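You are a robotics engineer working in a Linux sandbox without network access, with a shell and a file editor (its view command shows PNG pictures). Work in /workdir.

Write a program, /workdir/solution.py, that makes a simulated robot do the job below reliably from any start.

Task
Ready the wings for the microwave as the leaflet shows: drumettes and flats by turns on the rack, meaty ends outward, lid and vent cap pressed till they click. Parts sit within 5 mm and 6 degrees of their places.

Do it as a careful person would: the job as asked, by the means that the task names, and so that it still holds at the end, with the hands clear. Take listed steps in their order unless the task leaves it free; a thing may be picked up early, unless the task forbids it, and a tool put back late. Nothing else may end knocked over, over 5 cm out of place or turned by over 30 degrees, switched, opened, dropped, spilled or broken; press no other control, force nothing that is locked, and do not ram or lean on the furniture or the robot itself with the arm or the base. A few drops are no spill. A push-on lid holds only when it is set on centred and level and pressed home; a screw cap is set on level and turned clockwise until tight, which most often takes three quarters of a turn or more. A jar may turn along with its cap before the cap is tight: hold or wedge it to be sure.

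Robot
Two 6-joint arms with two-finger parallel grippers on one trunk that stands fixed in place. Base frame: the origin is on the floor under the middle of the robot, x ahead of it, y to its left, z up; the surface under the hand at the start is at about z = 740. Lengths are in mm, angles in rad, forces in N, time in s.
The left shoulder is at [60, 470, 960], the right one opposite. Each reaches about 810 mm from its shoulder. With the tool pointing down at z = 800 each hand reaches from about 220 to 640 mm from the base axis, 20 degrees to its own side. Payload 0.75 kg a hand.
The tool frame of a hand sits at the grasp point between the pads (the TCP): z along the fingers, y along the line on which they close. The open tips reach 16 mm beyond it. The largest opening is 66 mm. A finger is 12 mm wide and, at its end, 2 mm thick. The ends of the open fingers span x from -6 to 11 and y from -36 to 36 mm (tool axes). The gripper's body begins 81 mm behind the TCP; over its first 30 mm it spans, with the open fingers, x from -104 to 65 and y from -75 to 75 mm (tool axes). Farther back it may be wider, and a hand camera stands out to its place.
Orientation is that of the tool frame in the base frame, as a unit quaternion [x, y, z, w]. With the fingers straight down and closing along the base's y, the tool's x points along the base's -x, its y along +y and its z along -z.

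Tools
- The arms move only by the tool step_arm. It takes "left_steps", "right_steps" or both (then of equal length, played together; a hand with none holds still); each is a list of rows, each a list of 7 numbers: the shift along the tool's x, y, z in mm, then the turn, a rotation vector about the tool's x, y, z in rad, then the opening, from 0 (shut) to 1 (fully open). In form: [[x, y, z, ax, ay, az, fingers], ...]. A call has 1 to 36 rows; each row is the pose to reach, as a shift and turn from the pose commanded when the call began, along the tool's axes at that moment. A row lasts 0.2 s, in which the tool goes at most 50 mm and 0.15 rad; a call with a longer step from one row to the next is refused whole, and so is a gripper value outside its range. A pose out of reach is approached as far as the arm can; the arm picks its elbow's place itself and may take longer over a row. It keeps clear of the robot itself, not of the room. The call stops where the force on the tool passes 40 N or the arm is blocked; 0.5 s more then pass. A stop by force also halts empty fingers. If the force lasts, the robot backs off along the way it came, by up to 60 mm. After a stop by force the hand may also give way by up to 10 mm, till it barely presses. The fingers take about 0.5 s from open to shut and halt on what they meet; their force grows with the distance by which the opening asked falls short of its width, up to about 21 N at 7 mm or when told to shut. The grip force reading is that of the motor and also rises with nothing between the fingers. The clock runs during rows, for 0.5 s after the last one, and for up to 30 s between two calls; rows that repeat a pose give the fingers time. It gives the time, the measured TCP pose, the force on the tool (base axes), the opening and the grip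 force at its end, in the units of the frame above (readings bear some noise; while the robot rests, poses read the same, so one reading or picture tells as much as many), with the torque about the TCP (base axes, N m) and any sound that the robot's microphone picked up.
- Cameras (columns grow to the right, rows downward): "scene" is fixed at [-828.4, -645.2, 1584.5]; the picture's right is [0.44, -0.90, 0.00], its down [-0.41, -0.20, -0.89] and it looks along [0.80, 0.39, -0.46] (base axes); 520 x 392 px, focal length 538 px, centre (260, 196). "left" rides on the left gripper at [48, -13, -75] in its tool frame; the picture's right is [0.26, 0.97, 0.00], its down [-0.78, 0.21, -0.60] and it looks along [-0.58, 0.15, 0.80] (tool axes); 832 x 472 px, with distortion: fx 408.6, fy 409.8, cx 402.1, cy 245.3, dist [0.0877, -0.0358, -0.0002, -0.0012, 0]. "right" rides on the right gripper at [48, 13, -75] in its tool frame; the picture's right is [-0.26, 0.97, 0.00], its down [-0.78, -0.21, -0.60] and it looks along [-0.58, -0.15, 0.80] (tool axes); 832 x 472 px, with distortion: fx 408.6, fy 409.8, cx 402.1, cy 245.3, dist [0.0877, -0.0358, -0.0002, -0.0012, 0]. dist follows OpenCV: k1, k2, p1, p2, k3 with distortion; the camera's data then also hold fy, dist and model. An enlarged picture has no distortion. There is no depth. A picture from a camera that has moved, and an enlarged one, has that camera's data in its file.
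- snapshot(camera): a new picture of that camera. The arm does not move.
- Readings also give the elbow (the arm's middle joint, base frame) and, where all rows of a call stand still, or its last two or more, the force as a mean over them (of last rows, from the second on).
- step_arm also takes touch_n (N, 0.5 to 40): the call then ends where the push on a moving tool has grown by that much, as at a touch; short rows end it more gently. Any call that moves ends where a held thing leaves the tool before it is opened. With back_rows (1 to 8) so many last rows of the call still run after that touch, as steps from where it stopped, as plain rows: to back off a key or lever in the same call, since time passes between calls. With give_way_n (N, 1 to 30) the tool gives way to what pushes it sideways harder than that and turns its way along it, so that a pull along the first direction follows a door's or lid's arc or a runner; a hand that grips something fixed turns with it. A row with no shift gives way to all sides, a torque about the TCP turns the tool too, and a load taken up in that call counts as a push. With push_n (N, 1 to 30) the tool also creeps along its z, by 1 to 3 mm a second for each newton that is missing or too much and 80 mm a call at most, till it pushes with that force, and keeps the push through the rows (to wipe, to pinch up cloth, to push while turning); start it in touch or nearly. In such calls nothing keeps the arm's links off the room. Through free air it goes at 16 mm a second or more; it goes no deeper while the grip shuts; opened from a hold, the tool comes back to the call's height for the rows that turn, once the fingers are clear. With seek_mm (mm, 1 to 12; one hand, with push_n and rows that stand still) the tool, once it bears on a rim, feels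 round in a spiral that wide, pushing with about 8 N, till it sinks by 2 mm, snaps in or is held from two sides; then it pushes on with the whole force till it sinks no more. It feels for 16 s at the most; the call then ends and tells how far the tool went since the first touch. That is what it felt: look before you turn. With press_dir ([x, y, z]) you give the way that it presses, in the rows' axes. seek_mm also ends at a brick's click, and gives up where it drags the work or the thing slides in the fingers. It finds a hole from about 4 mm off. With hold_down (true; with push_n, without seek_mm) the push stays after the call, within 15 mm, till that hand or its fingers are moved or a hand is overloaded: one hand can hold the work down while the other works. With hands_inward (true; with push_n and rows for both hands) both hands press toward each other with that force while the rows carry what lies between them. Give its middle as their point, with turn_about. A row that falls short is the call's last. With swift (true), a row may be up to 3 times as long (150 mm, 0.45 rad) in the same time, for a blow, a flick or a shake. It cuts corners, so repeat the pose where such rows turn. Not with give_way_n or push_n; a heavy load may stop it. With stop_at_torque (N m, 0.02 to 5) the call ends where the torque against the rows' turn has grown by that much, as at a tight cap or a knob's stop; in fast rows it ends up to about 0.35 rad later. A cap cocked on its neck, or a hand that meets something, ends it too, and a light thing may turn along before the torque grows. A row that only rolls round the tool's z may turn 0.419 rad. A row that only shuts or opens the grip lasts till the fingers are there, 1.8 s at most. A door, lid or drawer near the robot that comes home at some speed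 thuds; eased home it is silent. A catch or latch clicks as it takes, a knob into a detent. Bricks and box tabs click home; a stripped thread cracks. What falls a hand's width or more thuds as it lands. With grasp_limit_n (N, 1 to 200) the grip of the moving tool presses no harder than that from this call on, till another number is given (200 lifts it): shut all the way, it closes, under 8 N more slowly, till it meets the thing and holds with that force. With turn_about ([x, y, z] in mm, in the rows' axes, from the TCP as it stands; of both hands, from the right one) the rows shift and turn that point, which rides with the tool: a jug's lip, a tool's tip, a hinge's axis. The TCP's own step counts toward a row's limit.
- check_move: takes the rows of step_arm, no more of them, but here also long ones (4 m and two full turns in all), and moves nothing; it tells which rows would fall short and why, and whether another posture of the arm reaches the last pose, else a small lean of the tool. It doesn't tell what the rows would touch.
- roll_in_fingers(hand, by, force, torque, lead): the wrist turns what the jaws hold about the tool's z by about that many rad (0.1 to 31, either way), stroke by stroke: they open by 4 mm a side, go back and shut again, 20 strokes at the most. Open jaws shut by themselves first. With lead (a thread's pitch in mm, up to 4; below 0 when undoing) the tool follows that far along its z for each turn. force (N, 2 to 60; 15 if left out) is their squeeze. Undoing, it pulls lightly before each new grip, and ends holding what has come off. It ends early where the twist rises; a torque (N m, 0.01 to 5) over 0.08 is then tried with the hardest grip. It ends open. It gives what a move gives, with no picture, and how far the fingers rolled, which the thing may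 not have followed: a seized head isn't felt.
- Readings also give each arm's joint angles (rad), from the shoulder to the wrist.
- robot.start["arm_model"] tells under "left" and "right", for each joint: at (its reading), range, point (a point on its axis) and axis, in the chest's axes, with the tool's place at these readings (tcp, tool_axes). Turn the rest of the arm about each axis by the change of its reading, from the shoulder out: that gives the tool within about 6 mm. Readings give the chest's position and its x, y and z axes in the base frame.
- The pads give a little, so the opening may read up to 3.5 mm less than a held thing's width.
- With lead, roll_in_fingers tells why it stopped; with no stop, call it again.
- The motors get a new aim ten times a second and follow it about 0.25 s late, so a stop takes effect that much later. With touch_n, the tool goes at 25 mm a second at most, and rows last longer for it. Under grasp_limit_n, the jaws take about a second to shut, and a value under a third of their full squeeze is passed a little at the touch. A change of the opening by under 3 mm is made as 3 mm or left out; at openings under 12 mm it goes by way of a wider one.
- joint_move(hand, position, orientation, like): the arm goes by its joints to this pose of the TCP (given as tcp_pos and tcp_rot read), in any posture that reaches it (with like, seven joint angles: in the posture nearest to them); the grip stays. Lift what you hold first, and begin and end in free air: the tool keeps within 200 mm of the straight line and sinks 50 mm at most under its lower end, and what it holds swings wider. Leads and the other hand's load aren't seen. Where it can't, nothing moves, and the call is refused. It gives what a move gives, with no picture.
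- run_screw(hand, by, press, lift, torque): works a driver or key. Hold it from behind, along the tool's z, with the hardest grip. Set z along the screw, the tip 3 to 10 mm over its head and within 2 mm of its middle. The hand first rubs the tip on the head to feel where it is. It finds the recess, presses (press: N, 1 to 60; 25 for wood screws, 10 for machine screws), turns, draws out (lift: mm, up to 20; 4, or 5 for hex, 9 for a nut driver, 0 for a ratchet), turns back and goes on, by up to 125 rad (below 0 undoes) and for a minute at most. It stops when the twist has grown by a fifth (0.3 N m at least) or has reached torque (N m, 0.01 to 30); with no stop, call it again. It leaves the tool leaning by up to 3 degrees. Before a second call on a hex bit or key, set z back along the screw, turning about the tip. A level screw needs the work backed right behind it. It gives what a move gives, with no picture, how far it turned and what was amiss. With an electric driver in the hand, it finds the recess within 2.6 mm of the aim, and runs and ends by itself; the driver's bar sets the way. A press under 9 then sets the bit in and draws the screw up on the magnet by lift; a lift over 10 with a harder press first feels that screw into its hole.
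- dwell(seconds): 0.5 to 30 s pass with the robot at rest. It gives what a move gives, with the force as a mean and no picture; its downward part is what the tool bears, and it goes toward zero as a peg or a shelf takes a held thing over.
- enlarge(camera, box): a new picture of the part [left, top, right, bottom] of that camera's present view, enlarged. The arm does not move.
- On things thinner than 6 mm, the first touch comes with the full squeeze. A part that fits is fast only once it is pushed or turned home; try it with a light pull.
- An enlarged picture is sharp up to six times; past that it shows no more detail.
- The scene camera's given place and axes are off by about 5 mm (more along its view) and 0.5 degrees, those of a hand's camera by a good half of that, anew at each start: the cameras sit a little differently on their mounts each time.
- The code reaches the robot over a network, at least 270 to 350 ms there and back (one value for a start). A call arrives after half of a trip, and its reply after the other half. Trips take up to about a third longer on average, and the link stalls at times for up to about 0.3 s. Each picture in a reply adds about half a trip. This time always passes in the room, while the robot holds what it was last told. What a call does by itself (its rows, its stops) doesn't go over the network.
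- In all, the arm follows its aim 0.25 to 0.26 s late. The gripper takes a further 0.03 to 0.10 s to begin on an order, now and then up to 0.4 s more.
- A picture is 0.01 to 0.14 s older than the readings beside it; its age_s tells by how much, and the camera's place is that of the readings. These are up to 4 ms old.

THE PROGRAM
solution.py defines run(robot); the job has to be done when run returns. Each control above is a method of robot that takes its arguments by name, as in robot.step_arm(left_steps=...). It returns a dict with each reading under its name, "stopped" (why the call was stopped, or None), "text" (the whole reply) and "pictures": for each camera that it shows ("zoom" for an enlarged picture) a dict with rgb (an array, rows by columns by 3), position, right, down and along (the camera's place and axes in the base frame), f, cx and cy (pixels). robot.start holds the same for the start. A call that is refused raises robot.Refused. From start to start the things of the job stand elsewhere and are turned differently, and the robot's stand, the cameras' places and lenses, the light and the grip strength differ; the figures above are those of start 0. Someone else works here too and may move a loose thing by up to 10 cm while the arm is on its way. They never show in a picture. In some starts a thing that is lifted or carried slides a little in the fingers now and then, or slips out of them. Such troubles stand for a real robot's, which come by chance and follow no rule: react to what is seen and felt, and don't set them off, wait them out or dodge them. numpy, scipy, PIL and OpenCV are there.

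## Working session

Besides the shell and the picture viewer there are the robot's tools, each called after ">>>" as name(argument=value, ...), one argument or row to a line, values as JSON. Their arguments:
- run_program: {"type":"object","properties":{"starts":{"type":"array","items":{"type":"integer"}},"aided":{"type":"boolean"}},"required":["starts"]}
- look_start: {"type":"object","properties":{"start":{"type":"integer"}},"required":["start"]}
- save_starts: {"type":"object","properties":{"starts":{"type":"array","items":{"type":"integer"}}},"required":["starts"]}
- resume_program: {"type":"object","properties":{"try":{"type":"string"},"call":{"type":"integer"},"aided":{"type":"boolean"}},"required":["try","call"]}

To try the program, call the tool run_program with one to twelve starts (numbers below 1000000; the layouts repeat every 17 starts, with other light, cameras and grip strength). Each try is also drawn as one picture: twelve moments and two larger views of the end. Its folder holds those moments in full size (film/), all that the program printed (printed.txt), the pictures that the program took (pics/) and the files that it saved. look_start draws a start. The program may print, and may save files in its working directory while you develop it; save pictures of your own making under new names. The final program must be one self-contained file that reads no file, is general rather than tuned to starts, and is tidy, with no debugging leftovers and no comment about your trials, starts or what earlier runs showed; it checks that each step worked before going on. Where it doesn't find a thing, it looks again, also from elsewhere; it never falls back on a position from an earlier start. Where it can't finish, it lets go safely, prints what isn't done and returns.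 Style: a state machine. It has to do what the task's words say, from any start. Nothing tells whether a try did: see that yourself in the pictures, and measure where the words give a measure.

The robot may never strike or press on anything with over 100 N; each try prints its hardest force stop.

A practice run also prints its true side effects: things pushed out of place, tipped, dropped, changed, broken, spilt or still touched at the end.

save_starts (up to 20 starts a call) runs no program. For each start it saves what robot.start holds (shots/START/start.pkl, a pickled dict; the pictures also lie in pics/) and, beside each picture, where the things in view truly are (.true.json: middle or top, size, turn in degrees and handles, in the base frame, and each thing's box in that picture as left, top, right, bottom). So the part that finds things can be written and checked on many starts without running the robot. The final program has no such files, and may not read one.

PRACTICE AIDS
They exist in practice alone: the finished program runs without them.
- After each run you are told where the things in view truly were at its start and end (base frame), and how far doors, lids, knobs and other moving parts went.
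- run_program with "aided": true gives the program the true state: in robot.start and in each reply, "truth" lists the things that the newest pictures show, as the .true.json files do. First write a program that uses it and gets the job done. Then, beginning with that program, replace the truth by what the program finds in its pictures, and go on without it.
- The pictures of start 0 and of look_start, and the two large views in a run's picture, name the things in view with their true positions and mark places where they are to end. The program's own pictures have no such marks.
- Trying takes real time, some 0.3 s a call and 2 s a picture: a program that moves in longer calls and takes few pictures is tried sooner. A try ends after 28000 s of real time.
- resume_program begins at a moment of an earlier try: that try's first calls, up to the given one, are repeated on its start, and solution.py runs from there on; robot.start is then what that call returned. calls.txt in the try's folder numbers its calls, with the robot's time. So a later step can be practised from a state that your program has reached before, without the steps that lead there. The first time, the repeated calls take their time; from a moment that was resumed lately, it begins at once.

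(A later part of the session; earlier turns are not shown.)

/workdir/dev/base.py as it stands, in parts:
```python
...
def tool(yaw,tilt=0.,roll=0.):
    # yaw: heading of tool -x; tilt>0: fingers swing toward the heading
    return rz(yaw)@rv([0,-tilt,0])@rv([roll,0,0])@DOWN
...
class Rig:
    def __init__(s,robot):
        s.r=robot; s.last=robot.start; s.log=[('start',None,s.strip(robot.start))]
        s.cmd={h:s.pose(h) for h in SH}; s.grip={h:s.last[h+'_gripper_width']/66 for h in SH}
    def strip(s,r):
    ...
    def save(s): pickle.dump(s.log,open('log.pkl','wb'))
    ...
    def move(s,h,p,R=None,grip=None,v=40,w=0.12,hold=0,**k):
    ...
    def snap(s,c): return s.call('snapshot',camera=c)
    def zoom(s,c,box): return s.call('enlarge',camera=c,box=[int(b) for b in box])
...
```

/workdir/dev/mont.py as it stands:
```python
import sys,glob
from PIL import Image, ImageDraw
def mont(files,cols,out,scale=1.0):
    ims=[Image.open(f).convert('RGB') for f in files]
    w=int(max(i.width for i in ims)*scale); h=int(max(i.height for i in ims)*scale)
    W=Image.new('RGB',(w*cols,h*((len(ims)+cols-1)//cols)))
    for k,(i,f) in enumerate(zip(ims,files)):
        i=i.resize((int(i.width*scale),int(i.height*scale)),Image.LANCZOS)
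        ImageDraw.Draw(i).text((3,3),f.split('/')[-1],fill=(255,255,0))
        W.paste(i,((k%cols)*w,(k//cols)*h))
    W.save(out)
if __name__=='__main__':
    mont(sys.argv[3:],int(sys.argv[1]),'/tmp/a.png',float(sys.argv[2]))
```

View /tmp/b.png

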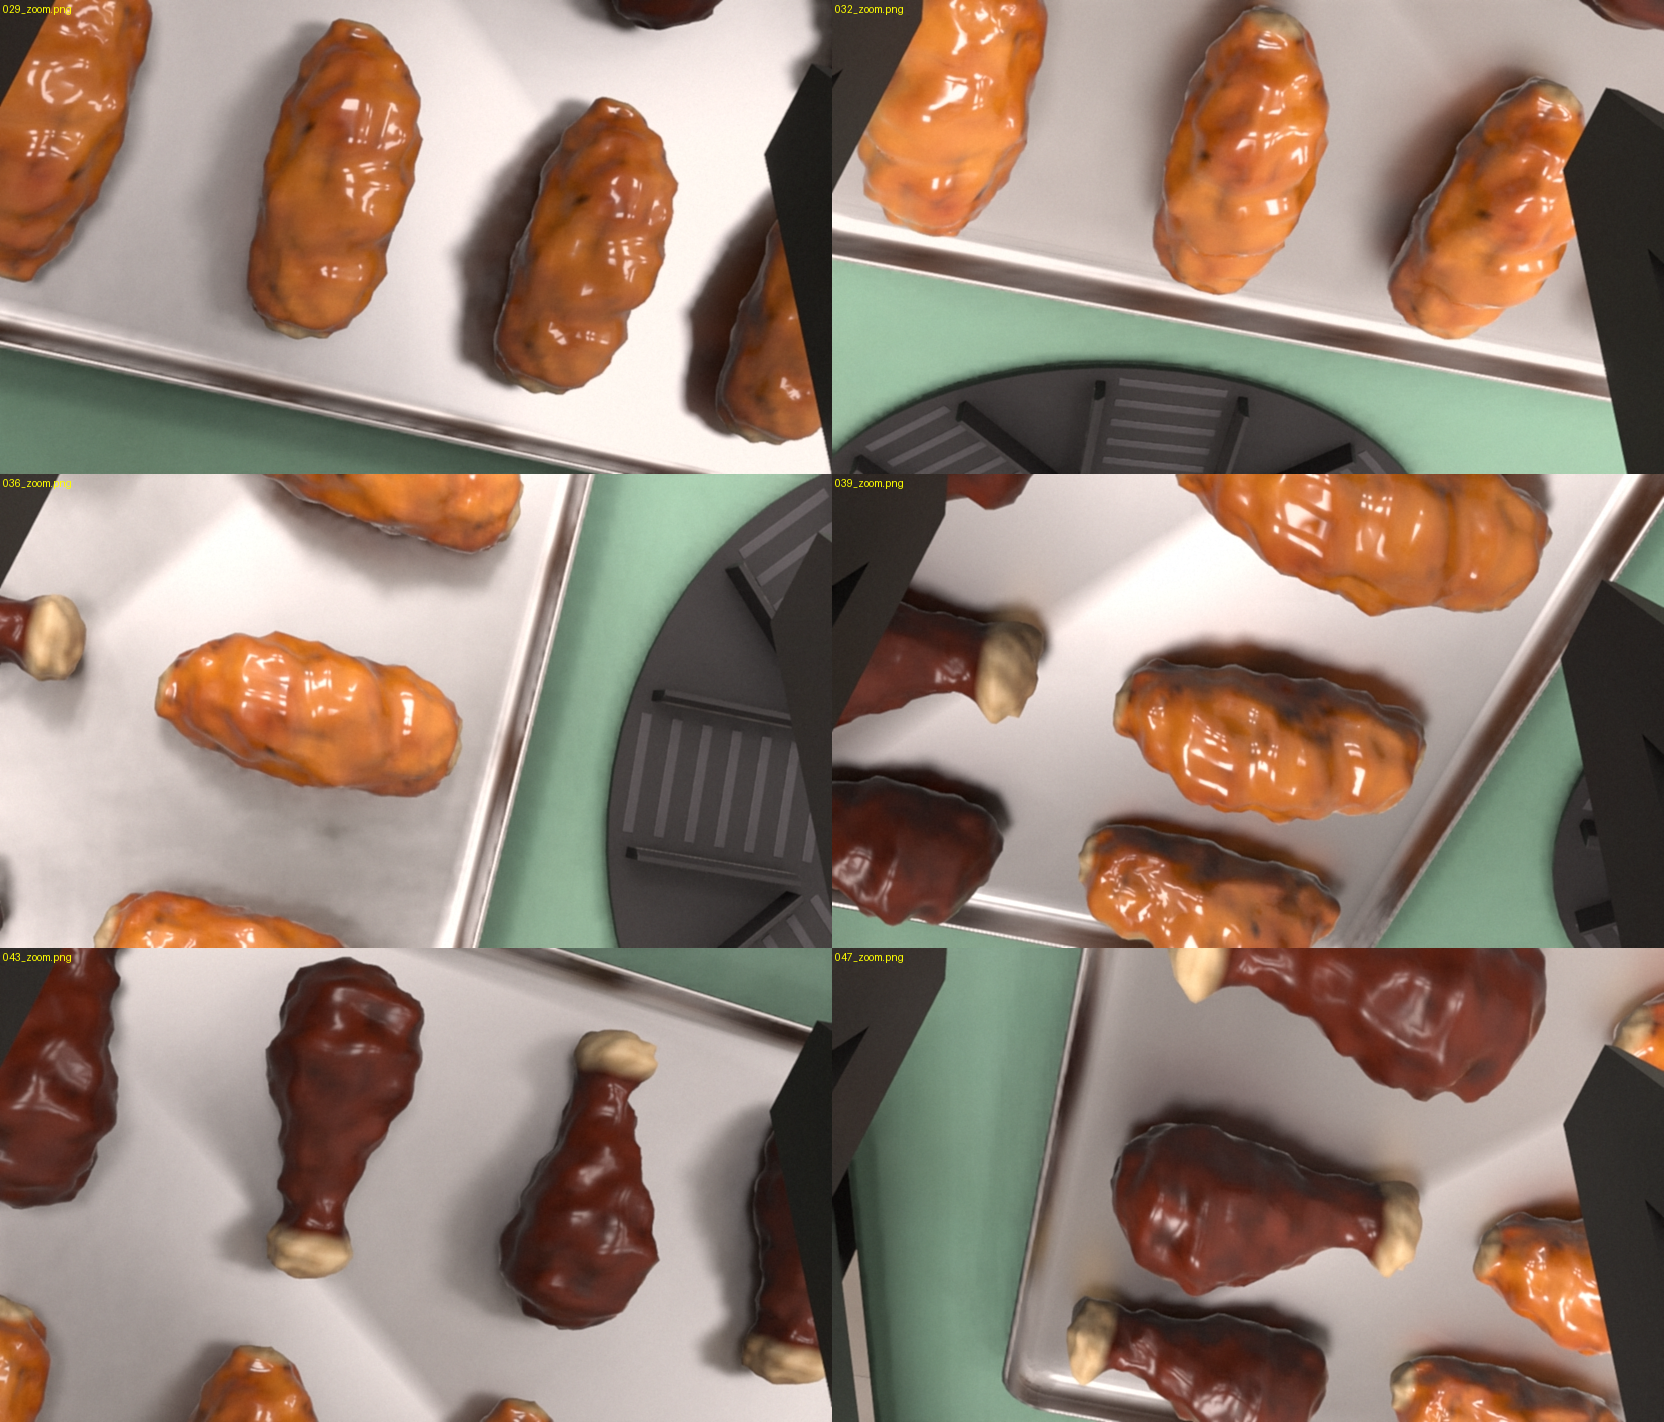

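View /tmp/a.png

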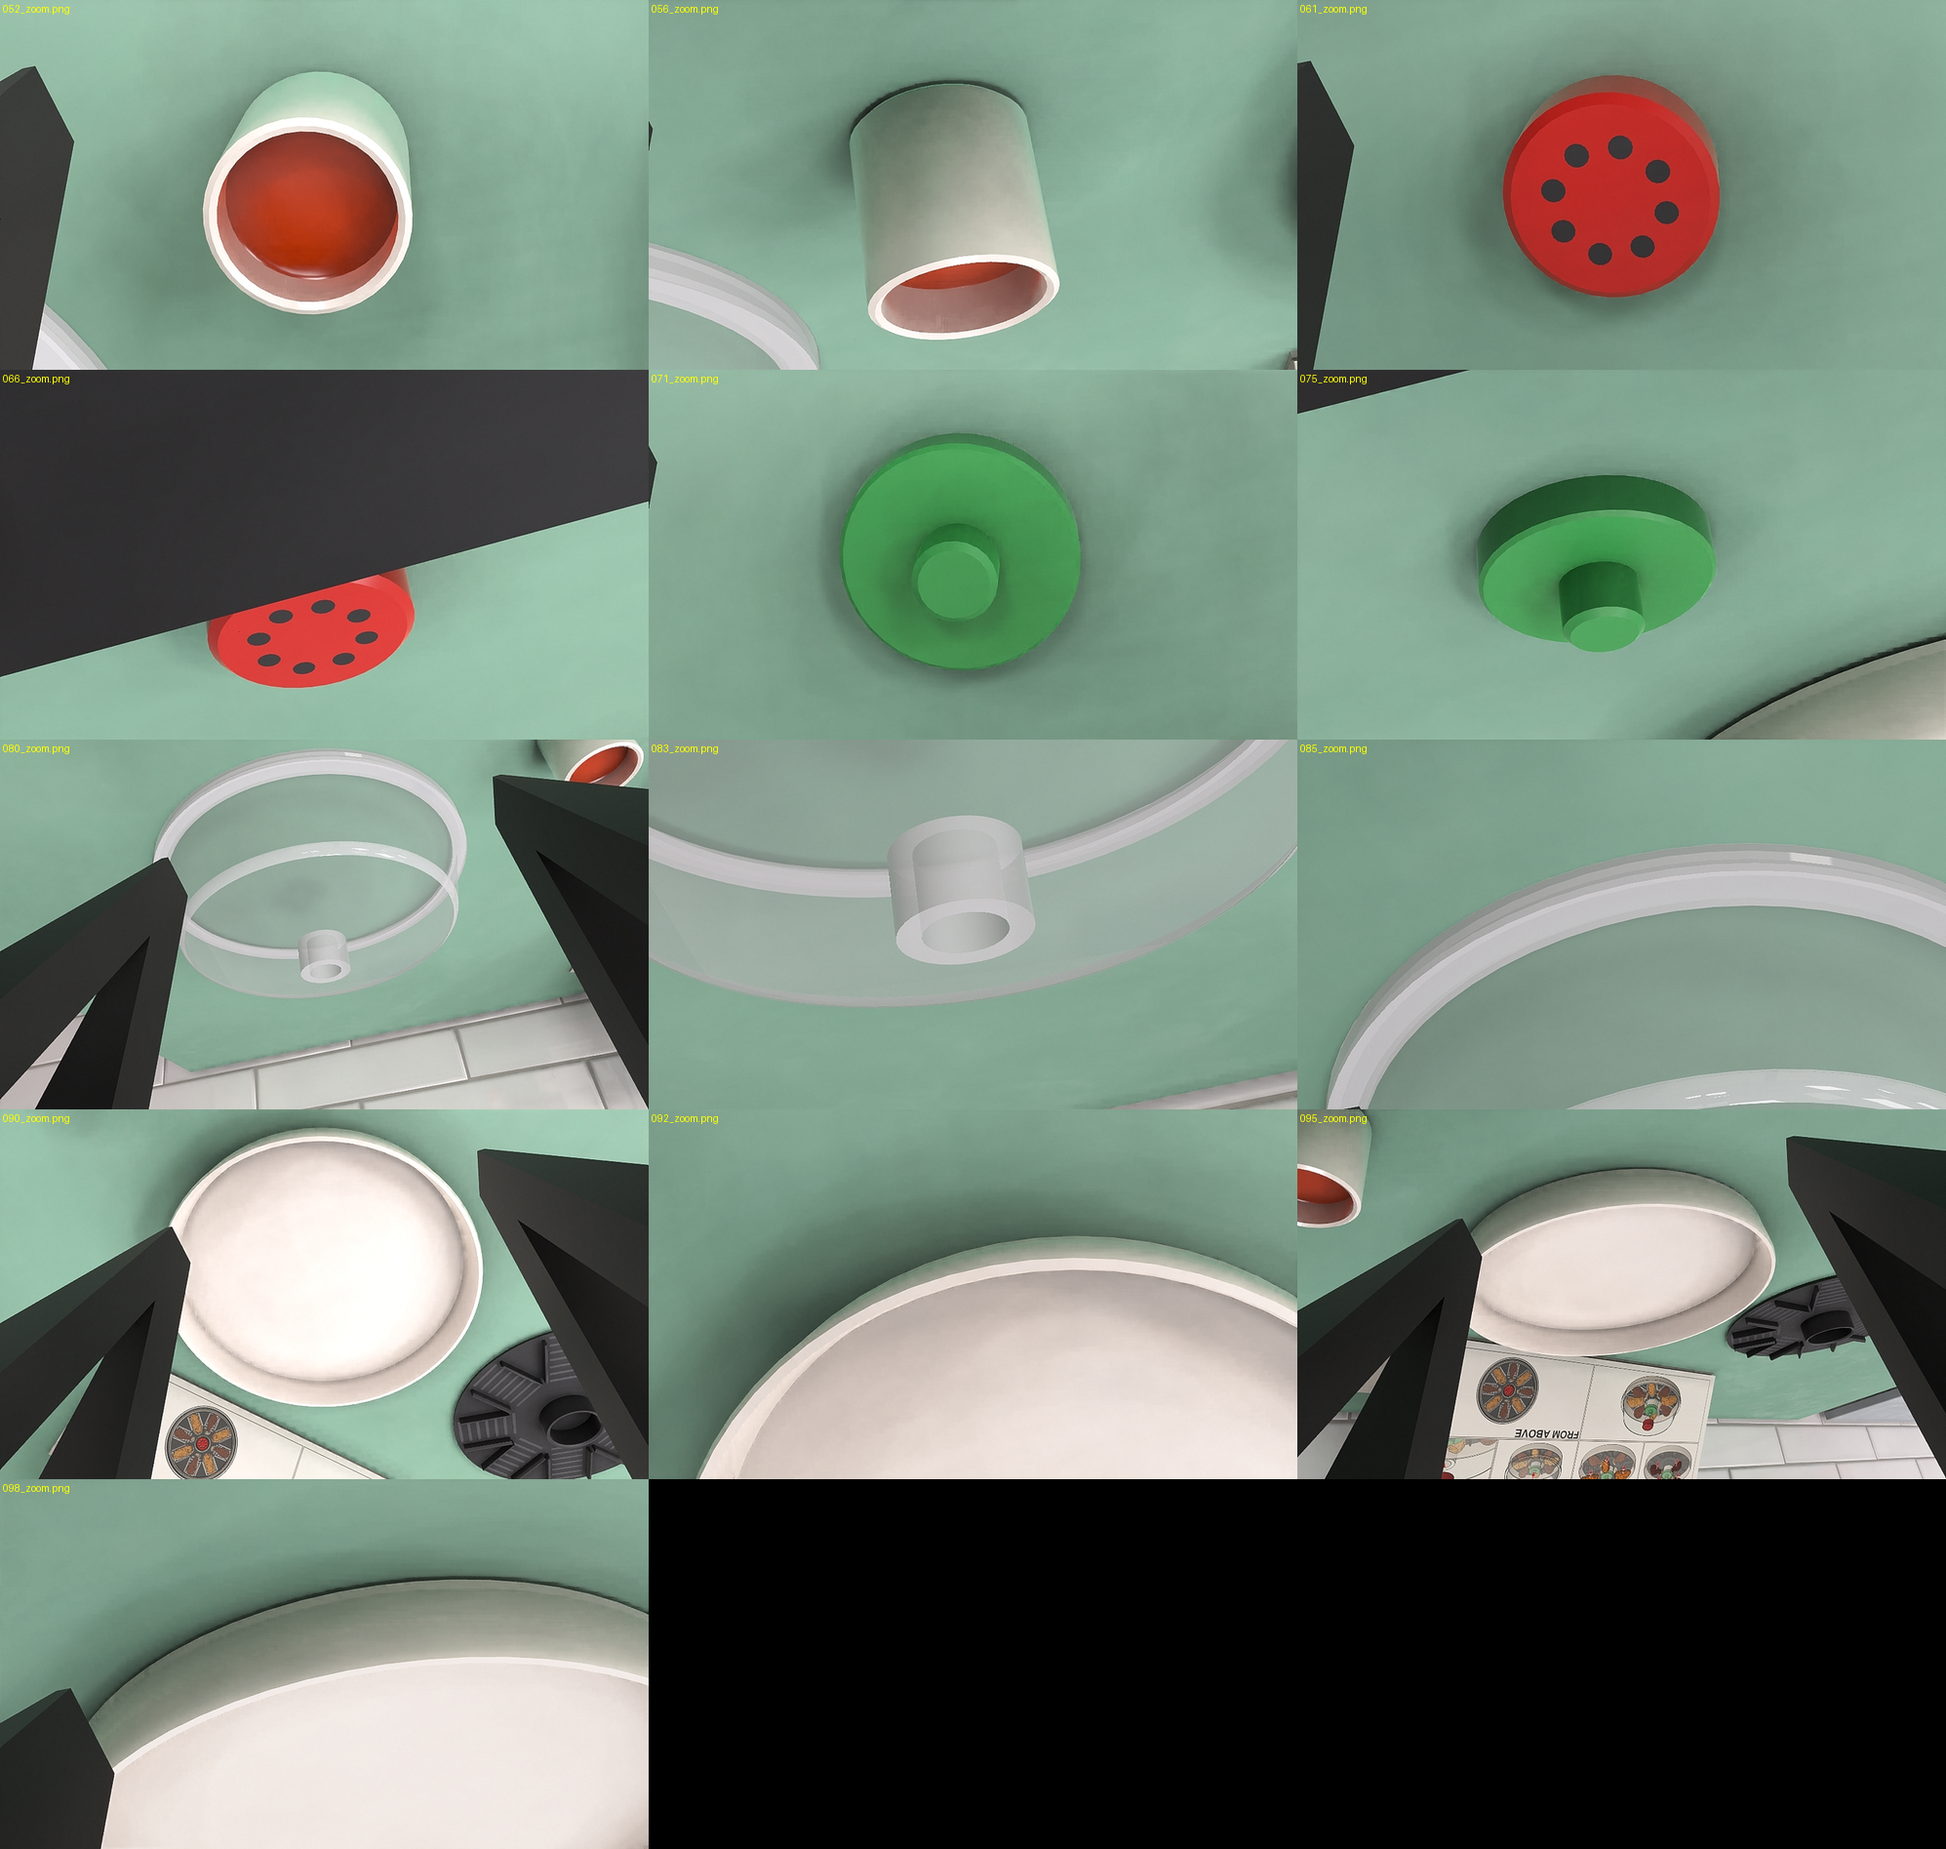

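```bash
cd /workdir/dev && cat > t3.py <<'E'
def run(robot):
    g=Rig(robot)
    D=np.radians
    try:
        g.move('right',[450,-120,1000],tool(0,D(15)))
        g.move('right',[620,-165,880],tool(D(0),D(28)))
        g.snap('right')
        for c in [(400,235),(400,200),(420,260),(380,260)]:
            g.zoom('right',[c[0]-130,c[1]-74,c[0]+130,c[1]+74])
        g.move('right',[600,-20,880],tool(D(10),D(35)))
        g.snap('right')
        for c in [(400,200),(400,300),(400,380)]:
            g.zoom('right',[c[0]-150,c[1]-85,c[0]+150,c[1]+85])
    finally:
        g.save()
E
cat base.py t3.py > ../solution.py
```

```text
(no output)
```

>>> run_program(
  starts=[0],
)

```text
start 0: the program ran to its end; ended at 9 s after 11 calls; force stops 0; side effects: none; picture: runs/006_start0/film.png
truly, at the start (base frame, mm): round baking dish middle [565.0, 3.0, 755.0], turned -2.0 degrees; crisping rack middle [681.0, 302.0, 752.0], turned -73.0 degrees; barbecue drumette middle [367.0, 396.0, 762.0], turned 4.0 degrees; honey wing flat middle [460.0, 332.0, 760.0], turned -3.0 degrees; barbecue drumette middle [365.0, 204.0, 762.0], turned 178.0 degrees; honey wing flat middle [460.0, 268.0, 760.0], turned 2.0 degrees; barbecue drumette middle [365.0, 332.0, 762.0], turned -177.0 degrees; honey wing flat middle [460.0, 396.0, 760.0], turned -5.0 degrees; barbecue drumette middle [367.0, 268.0, 762.0], turned 5.0 degrees; honey wing flat middle [461.0, 204.0, 760.0], turned 176.0 degrees; sauce pot middle [330.0, 114.0, 764.0], turned -52.0 degrees; splash cover middle [507.0, -311.0, 787.0], turned -84.0 degrees; sauce pot lid middle [307.0, -293.0, 751.0], turned 78.0 degrees; vent cap middle [322.0, -386.0, 748.0], turned -169.0 degrees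; wing pan middle [413.0, 300.0, 747.0], turned -90.0 degrees
truly, at the end (base frame, mm): round baking dish middle [565.0, 3.0, 755.0], turned -2.0 degrees; crisping rack middle [681.0, 302.0, 752.0], turned -73.0 degrees; barbecue drumette middle [367.0, 396.0, 762.0], turned 4.0 degrees; honey wing flat middle [460.0, 332.0, 760.0], turned -3.0 degrees; barbecue drumette middle [365.0, 204.0, 762.0], turned 178.0 degrees; honey wing flat middle [460.0, 268.0, 760.0], turned 2.0 degrees; barbecue drumette middle [365.0, 332.0, 762.0], turned -177.0 degrees; honey wing flat middle [460.0, 396.0, 760.0], turned -5.0 degrees; barbecue drumette middle [367.0, 268.0, 762.0], turned 5.0 degrees; honey wing flat middle [461.0, 204.0, 760.0], turned 176.0 degrees; sauce pot middle [330.0, 114.0, 764.0], turned -52.0 degrees; splash cover middle [507.0, -311.0, 787.0], turned -84.0 degrees; sauce pot lid middle [307.0, -293.0, 751.0], turned 78.0 degrees; leaflet middle [859.0, -149.0, 873.0], turned -96.0 degrees; wing pan middle [413.0, 300.0, 747.0], turned -90.0 degrees
right cmd [ 450. -120. 1000.] err [-3.  -2.   1.3] [ 0.04  0.86 -0.34] F [-8.3, -8.2, -2.8] w 66.0 0.1 stop None []
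right cmd [ 620. -165.  880.] err [-4.9  1.8 -2.5] [ 0.5   1.29 -0.58] F [-12.2, -7.6, -0.5] w 66.0 0.1 stop None []
UNREACHABLE right [600. -20. 880.] 611.9108845907876
```

```bash
cd /workdir && d=$(ls -d runs/*_start0|tail -1); python3 dev/mont.py 2 1 $(ls $d/pics/*.png | tail -n +4)
```

```text
(no output)
```

View /tmp/a.png

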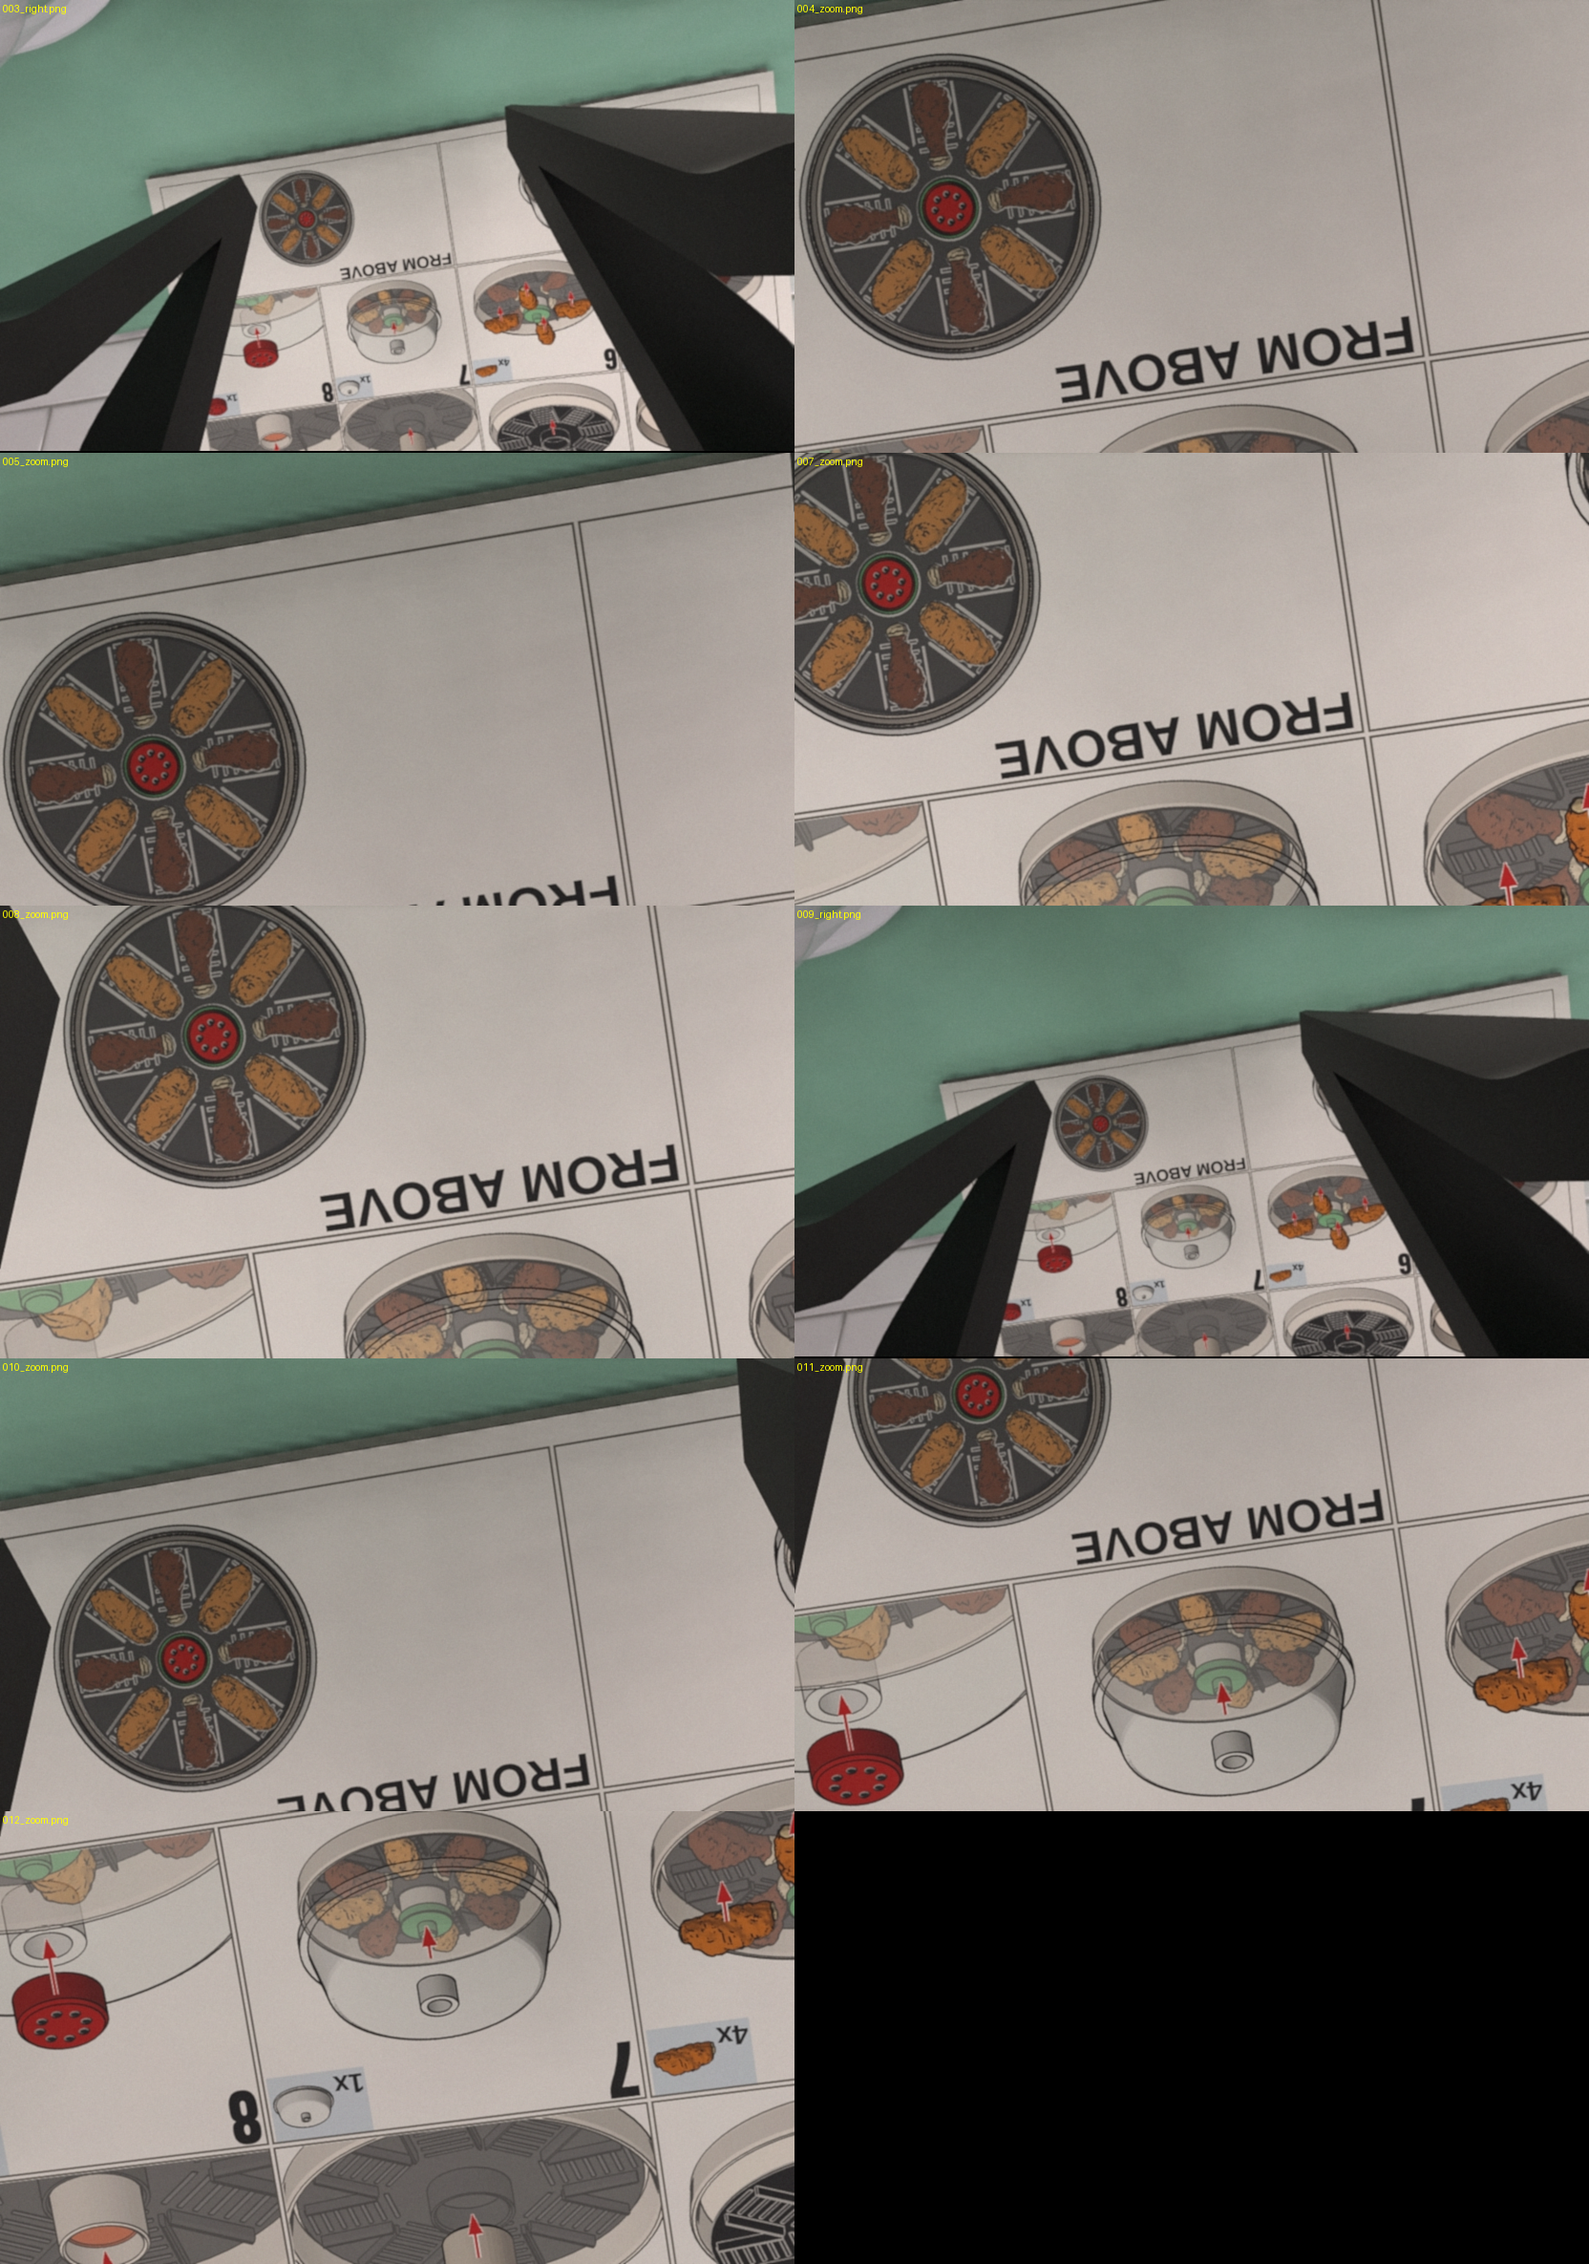

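```bash
cd /workdir/dev && cat > t3.py <<'E'
def run(robot):
    g=Rig(robot)
    D=np.radians
    try:
        g.move('right',[450,-120,1000],tool(0,D(15)))
        g.move('right',[620,-165,880],tool(D(0),D(28)))
        g.snap('right')
        g.zoom('right',[321-97,228-55,321+97,228+55])
        g.zoom('right',[548-97,328-55,548+97,328+55])
        g.move('right',[690,-200,850],tool(D(0),D(28)))
        g.snap('right')
        g.zoom('right',[380-140,228-80,380+140,228+80])
    finally:
        g.save()
E
cat base.py t3.py > ../solution.py
```

```text
(no output)
```

>>> run_program(
  starts=[0,17],
)

```text
start 0: the program ran to its end; ended at 7 s after 7 calls; force stops 0; side effects: none; picture: runs/007_start0/film.png
truly, at the start (base frame, mm): round baking dish middle [565.0, 3.0, 755.0], turned -2.0 degrees; crisping rack middle [681.0, 302.0, 752.0], turned -73.0 degrees; barbecue drumette middle [367.0, 396.0, 762.0], turned 4.0 degrees; honey wing flat middle [460.0, 332.0, 760.0], turned -3.0 degrees; barbecue drumette middle [365.0, 204.0, 762.0], turned 178.0 degrees; honey wing flat middle [460.0, 268.0, 760.0], turned 2.0 degrees; barbecue drumette middle [365.0, 332.0, 762.0], turned -177.0 degrees; honey wing flat middle [460.0, 396.0, 760.0], turned -5.0 degrees; barbecue drumette middle [367.0, 268.0, 762.0], turned 5.0 degrees; honey wing flat middle [461.0, 204.0, 760.0], turned 176.0 degrees; sauce pot middle [330.0, 114.0, 764.0], turned -52.0 degrees; splash cover middle [507.0, -311.0, 787.0], turned -84.0 degrees; sauce pot lid middle [307.0, -293.0, 751.0], turned 78.0 degrees; vent cap middle [322.0, -386.0, 748.0], turned -169.0 degrees; wing pan middle [413.0, 300.0, 747.0], turned -90.0 degrees
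truly, at the end (base frame, mm): round baking dish middle [565.0, 3.0, 755.0], turned -2.0 degrees; crisping rack middle [681.0, 302.0, 752.0], turned -73.0 degrees; barbecue drumette middle [367.0, 396.0, 762.0], turned 4.0 degrees; honey wing flat middle [460.0, 332.0, 760.0], turned -3.0 degrees; barbecue drumette middle [365.0, 204.0, 762.0], turned 178.0 degrees; honey wing flat middle [460.0, 268.0, 760.0], turned 2.0 degrees; barbecue drumette middle [365.0, 332.0, 762.0], turned -177.0 degrees; honey wing flat middle [460.0, 396.0, 760.0], turned -5.0 degrees; barbecue drumette middle [367.0, 268.0, 762.0], turned 5.0 degrees; honey wing flat middle [461.0, 204.0, 760.0], turned 176.0 degrees; sauce pot middle [330.0, 114.0, 764.0], turned -52.0 degrees; splash cover middle [507.0, -311.0, 787.0], turned -84.0 degrees; sauce pot lid middle [307.0, -293.0, 751.0], turned 78.0 degrees; leaflet middle [859.0, -149.0, 873.0], turned -96.0 degrees; wing pan middle [413.0, 300.0, 747.0], turned -90.0 degrees
right cmd [ 450. -120. 1000.] err [-3.4 -1.6  0.8] [ 0.17  0.75 -0.44] F [-8.1, -8.3, -2.9] w 66.0 0.1 stop None []
right cmd [ 620. -165.  880.] err [-5.1  1.7 -2.5] [ 0.5   1.4  -0.11] F [-12.1, -7.7, -0.4] w 66.0 0.1 stop None []
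UNREACHABLE right [ 690. -200.  850.] 604.0038647393496

start 17: the program crashed; ended at 0 s after 1 calls; force stops 0; side effects: none; picture: runs/007_start17/film.png
truly, at the start (base frame, mm): round baking dish middle [565.0, 3.0, 755.0], turned -2.0 degrees; crisping rack middle [681.0, 302.0, 752.0], turned -73.0 degrees; barbecue drumette middle [367.0, 396.0, 762.0], turned 4.0 degrees; honey wing flat middle [460.0, 332.0, 760.0], turned -3.0 degrees; barbecue drumette middle [365.0, 204.0, 762.0], turned 178.0 degrees; honey wing flat middle [460.0, 268.0, 760.0], turned 2.0 degrees; barbecue drumette middle [365.0, 332.0, 762.0], turned -177.0 degrees; honey wing flat middle [460.0, 396.0, 760.0], turned -5.0 degrees; barbecue drumette middle [367.0, 268.0, 762.0], turned 5.0 degrees; honey wing flat middle [460.0, 204.0, 760.0], turned 176.0 degrees; sauce pot middle [330.0, 114.0, 764.0], turned -52.0 degrees; splash cover middle [507.0, -311.0, 787.0], turned -84.0 degrees; sauce pot lid middle [307.0, -293.0, 751.0], turned 78.0 degrees; vent cap middle [322.0, -386.0, 748.0], turned -169.0 degrees; wing pan middle [413.0, 300.0, 747.0], turned -90.0 degrees
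truly, at the end (base frame, mm): round baking dish middle [565.0, 3.0, 755.0], turned -2.0 degrees; crisping rack middle [681.0, 302.0, 752.0], turned -73.0 degrees; barbecue drumette middle [367.0, 396.0, 762.0], turned 4.0 degrees; honey wing flat middle [460.0, 332.0, 760.0], turned -3.0 degrees; barbecue drumette middle [365.0, 204.0, 762.0], turned 178.0 degrees; honey wing flat middle [460.0, 268.0, 760.0], turned 2.0 degrees; barbecue drumette middle [365.0, 332.0, 762.0], turned -177.0 degrees; honey wing flat middle [460.0, 396.0, 760.0], turned -5.0 degrees; barbecue drumette middle [367.0, 268.0, 762.0], turned 5.0 degrees; honey wing flat middle [460.0, 204.0, 760.0], turned 176.0 degrees; sauce pot middle [330.0, 114.0, 764.0], turned -52.0 degrees; splash cover middle [507.0, -311.0, 787.0], turned -84.0 degrees; sauce pot lid middle [307.0, -293.0, 751.0], turned 78.0 degrees; vent cap middle [322.0, -386.0, 748.0], turned -169.0 degrees; wing pan middle [413.0, 300.0, 747.0], turned -90.0 degrees
Traceback (most recent call last):
  File "solution.py", line 63, in run
    g.move('right',[450,-120,1000],tool(0,D(15)))
    ~~~~~~^^^^^^^^^^^^^^^^^^^^^^^^^^^^^^^^^^^^^^^
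  File "solution.py", line 40, in move
    r=s.call('step_arm',**{h+'_steps':rows},**k)
  File "solution.py", line 22, in call
    r=getattr(s.r,name)(**k)
Refused: 1.0015151515151515 is not a number from 0 to 1
```

```bash
cd /workdir && d=$(ls -d runs/*_start0|tail -1); e=$(ls -d runs/*_start17|tail -1); python3 dev/mont.py 2 1 $(ls $d/pics/*zoom.png $e/pics/*zoom.png)
```

```text
ls: cannot access 'runs/007_start17/pics/*zoom.png': No such file or directory
```

View /tmp/a.png

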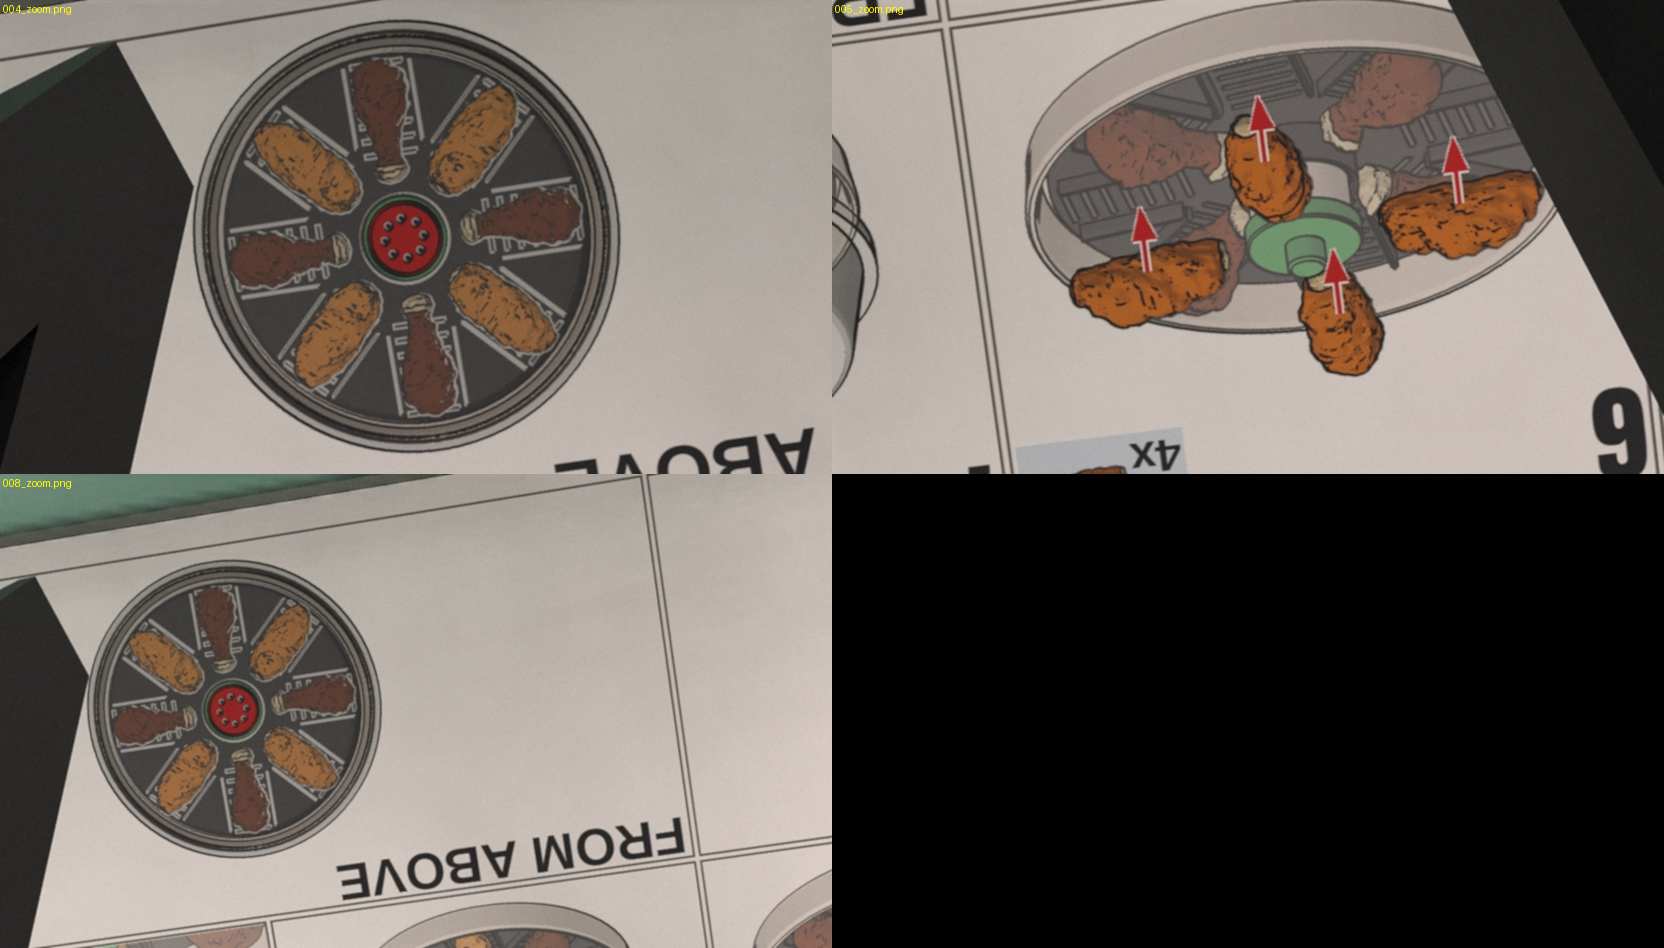

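```bash
cd /workdir/dev && sed -i "s|s.grip={h:s.last\[h+'_gripper_width'\]/66 for h in SH}|s.grip={h:min(1,s.last[h+'_gripper_width']/66) for h in SH}|" base.py && cat > o2.py <<'E'
from vis0 import *
from PIL import Image
from scipy.optimize import least_squares
from scipy.ndimage import map_coordinates
im=np.array(Image.open('../runs/007_start0/pics/004_zoom.png').convert('RGB'))
g=im.mean(2)
# outer dark line
pts=[]
for a in np.linspace(0,2*np.pi,180,endpoint=False):
    r=np.arange(205,228,.25); x=407+r*np.cos(a); y=236+r*np.sin(a)
    v=map_coordinates(g,[y,x],order=1)
    ref=v[-4:].mean()
    k=np.where(v<ref-25)[0]
    if len(k) and ref>100:
        j=k[-1]; j=max(0,j-10)+np.argmin(v[max(0,j-10):j+1]); pts.append((x[j],y[j]))
pts=np.array(pts)
red=(im[...,0].astype(int)-im[...,1]>60)&(np.hypot(*(np.mgrid[:474,:832]-np.array([238,405])[:,None,None]))<45)
cn=max(cv2.findContours(red.astype(np.uint8),cv2.RETR_EXTERNAL,cv2.CHAIN_APPROX_NONE)[0],key=len)
c=np.array(cv2.fitEllipse(cn)[0]); print(c,cv2.fitEllipse(pts.astype(np.float32)))
def H(p): return np.array([[p[0],p[1],0],[p[1],p[2],0],[p[3],p[4],1]])
def res(p):
    q=np.c_[pts-c,np.ones(len(pts))]@H(p).T; return np.hypot(q[:,0]/q[:,2],q[:,1]/q[:,2])-128.5
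s=least_squares(res,[.6,0,.6,0,0],loss='soft_l1'); print(s.x,res(s.x).std())
S=4; a=np.radians(8.2)
M=np.array([[S,0,540],[0,S,540],[0,0,1]])@np.array([[np.cos(a),-np.sin(a),0],[np.sin(a),np.cos(a),0],[0,0,1]])@H(s.x)@np.array([[1,0,-c[0]],[0,1,-c[1]],[0,0,1]])
o=cv2.warpPerspective(im,M,(1080,1080),flags=cv2.INTER_CUBIC)
o=np.clip(o*1.4,0,255).astype(np.uint8)
for r in (33,108): cv2.circle(o,(540,540),r*S,(0,255,255),1)
for k in range(4):
    d=np.array([np.cos(k*np.pi/4),np.sin(k*np.pi/4)])*500; cv2.line(o,tuple((540-d).astype(int)),tuple((540+d).astype(int)),(0,255,255),1)
Image.fromarray(o).save('/tmp/a.png')
E
python3 o2.py
```

```text
[404.59 237.95] ((405.89453125, 235.6730499267578), (422.4944152832031, 432.7185974121094), 151.31134033203125)
[ 0.61 -0.01  0.6   0.   -0.  ] 0.16469999069949795
```

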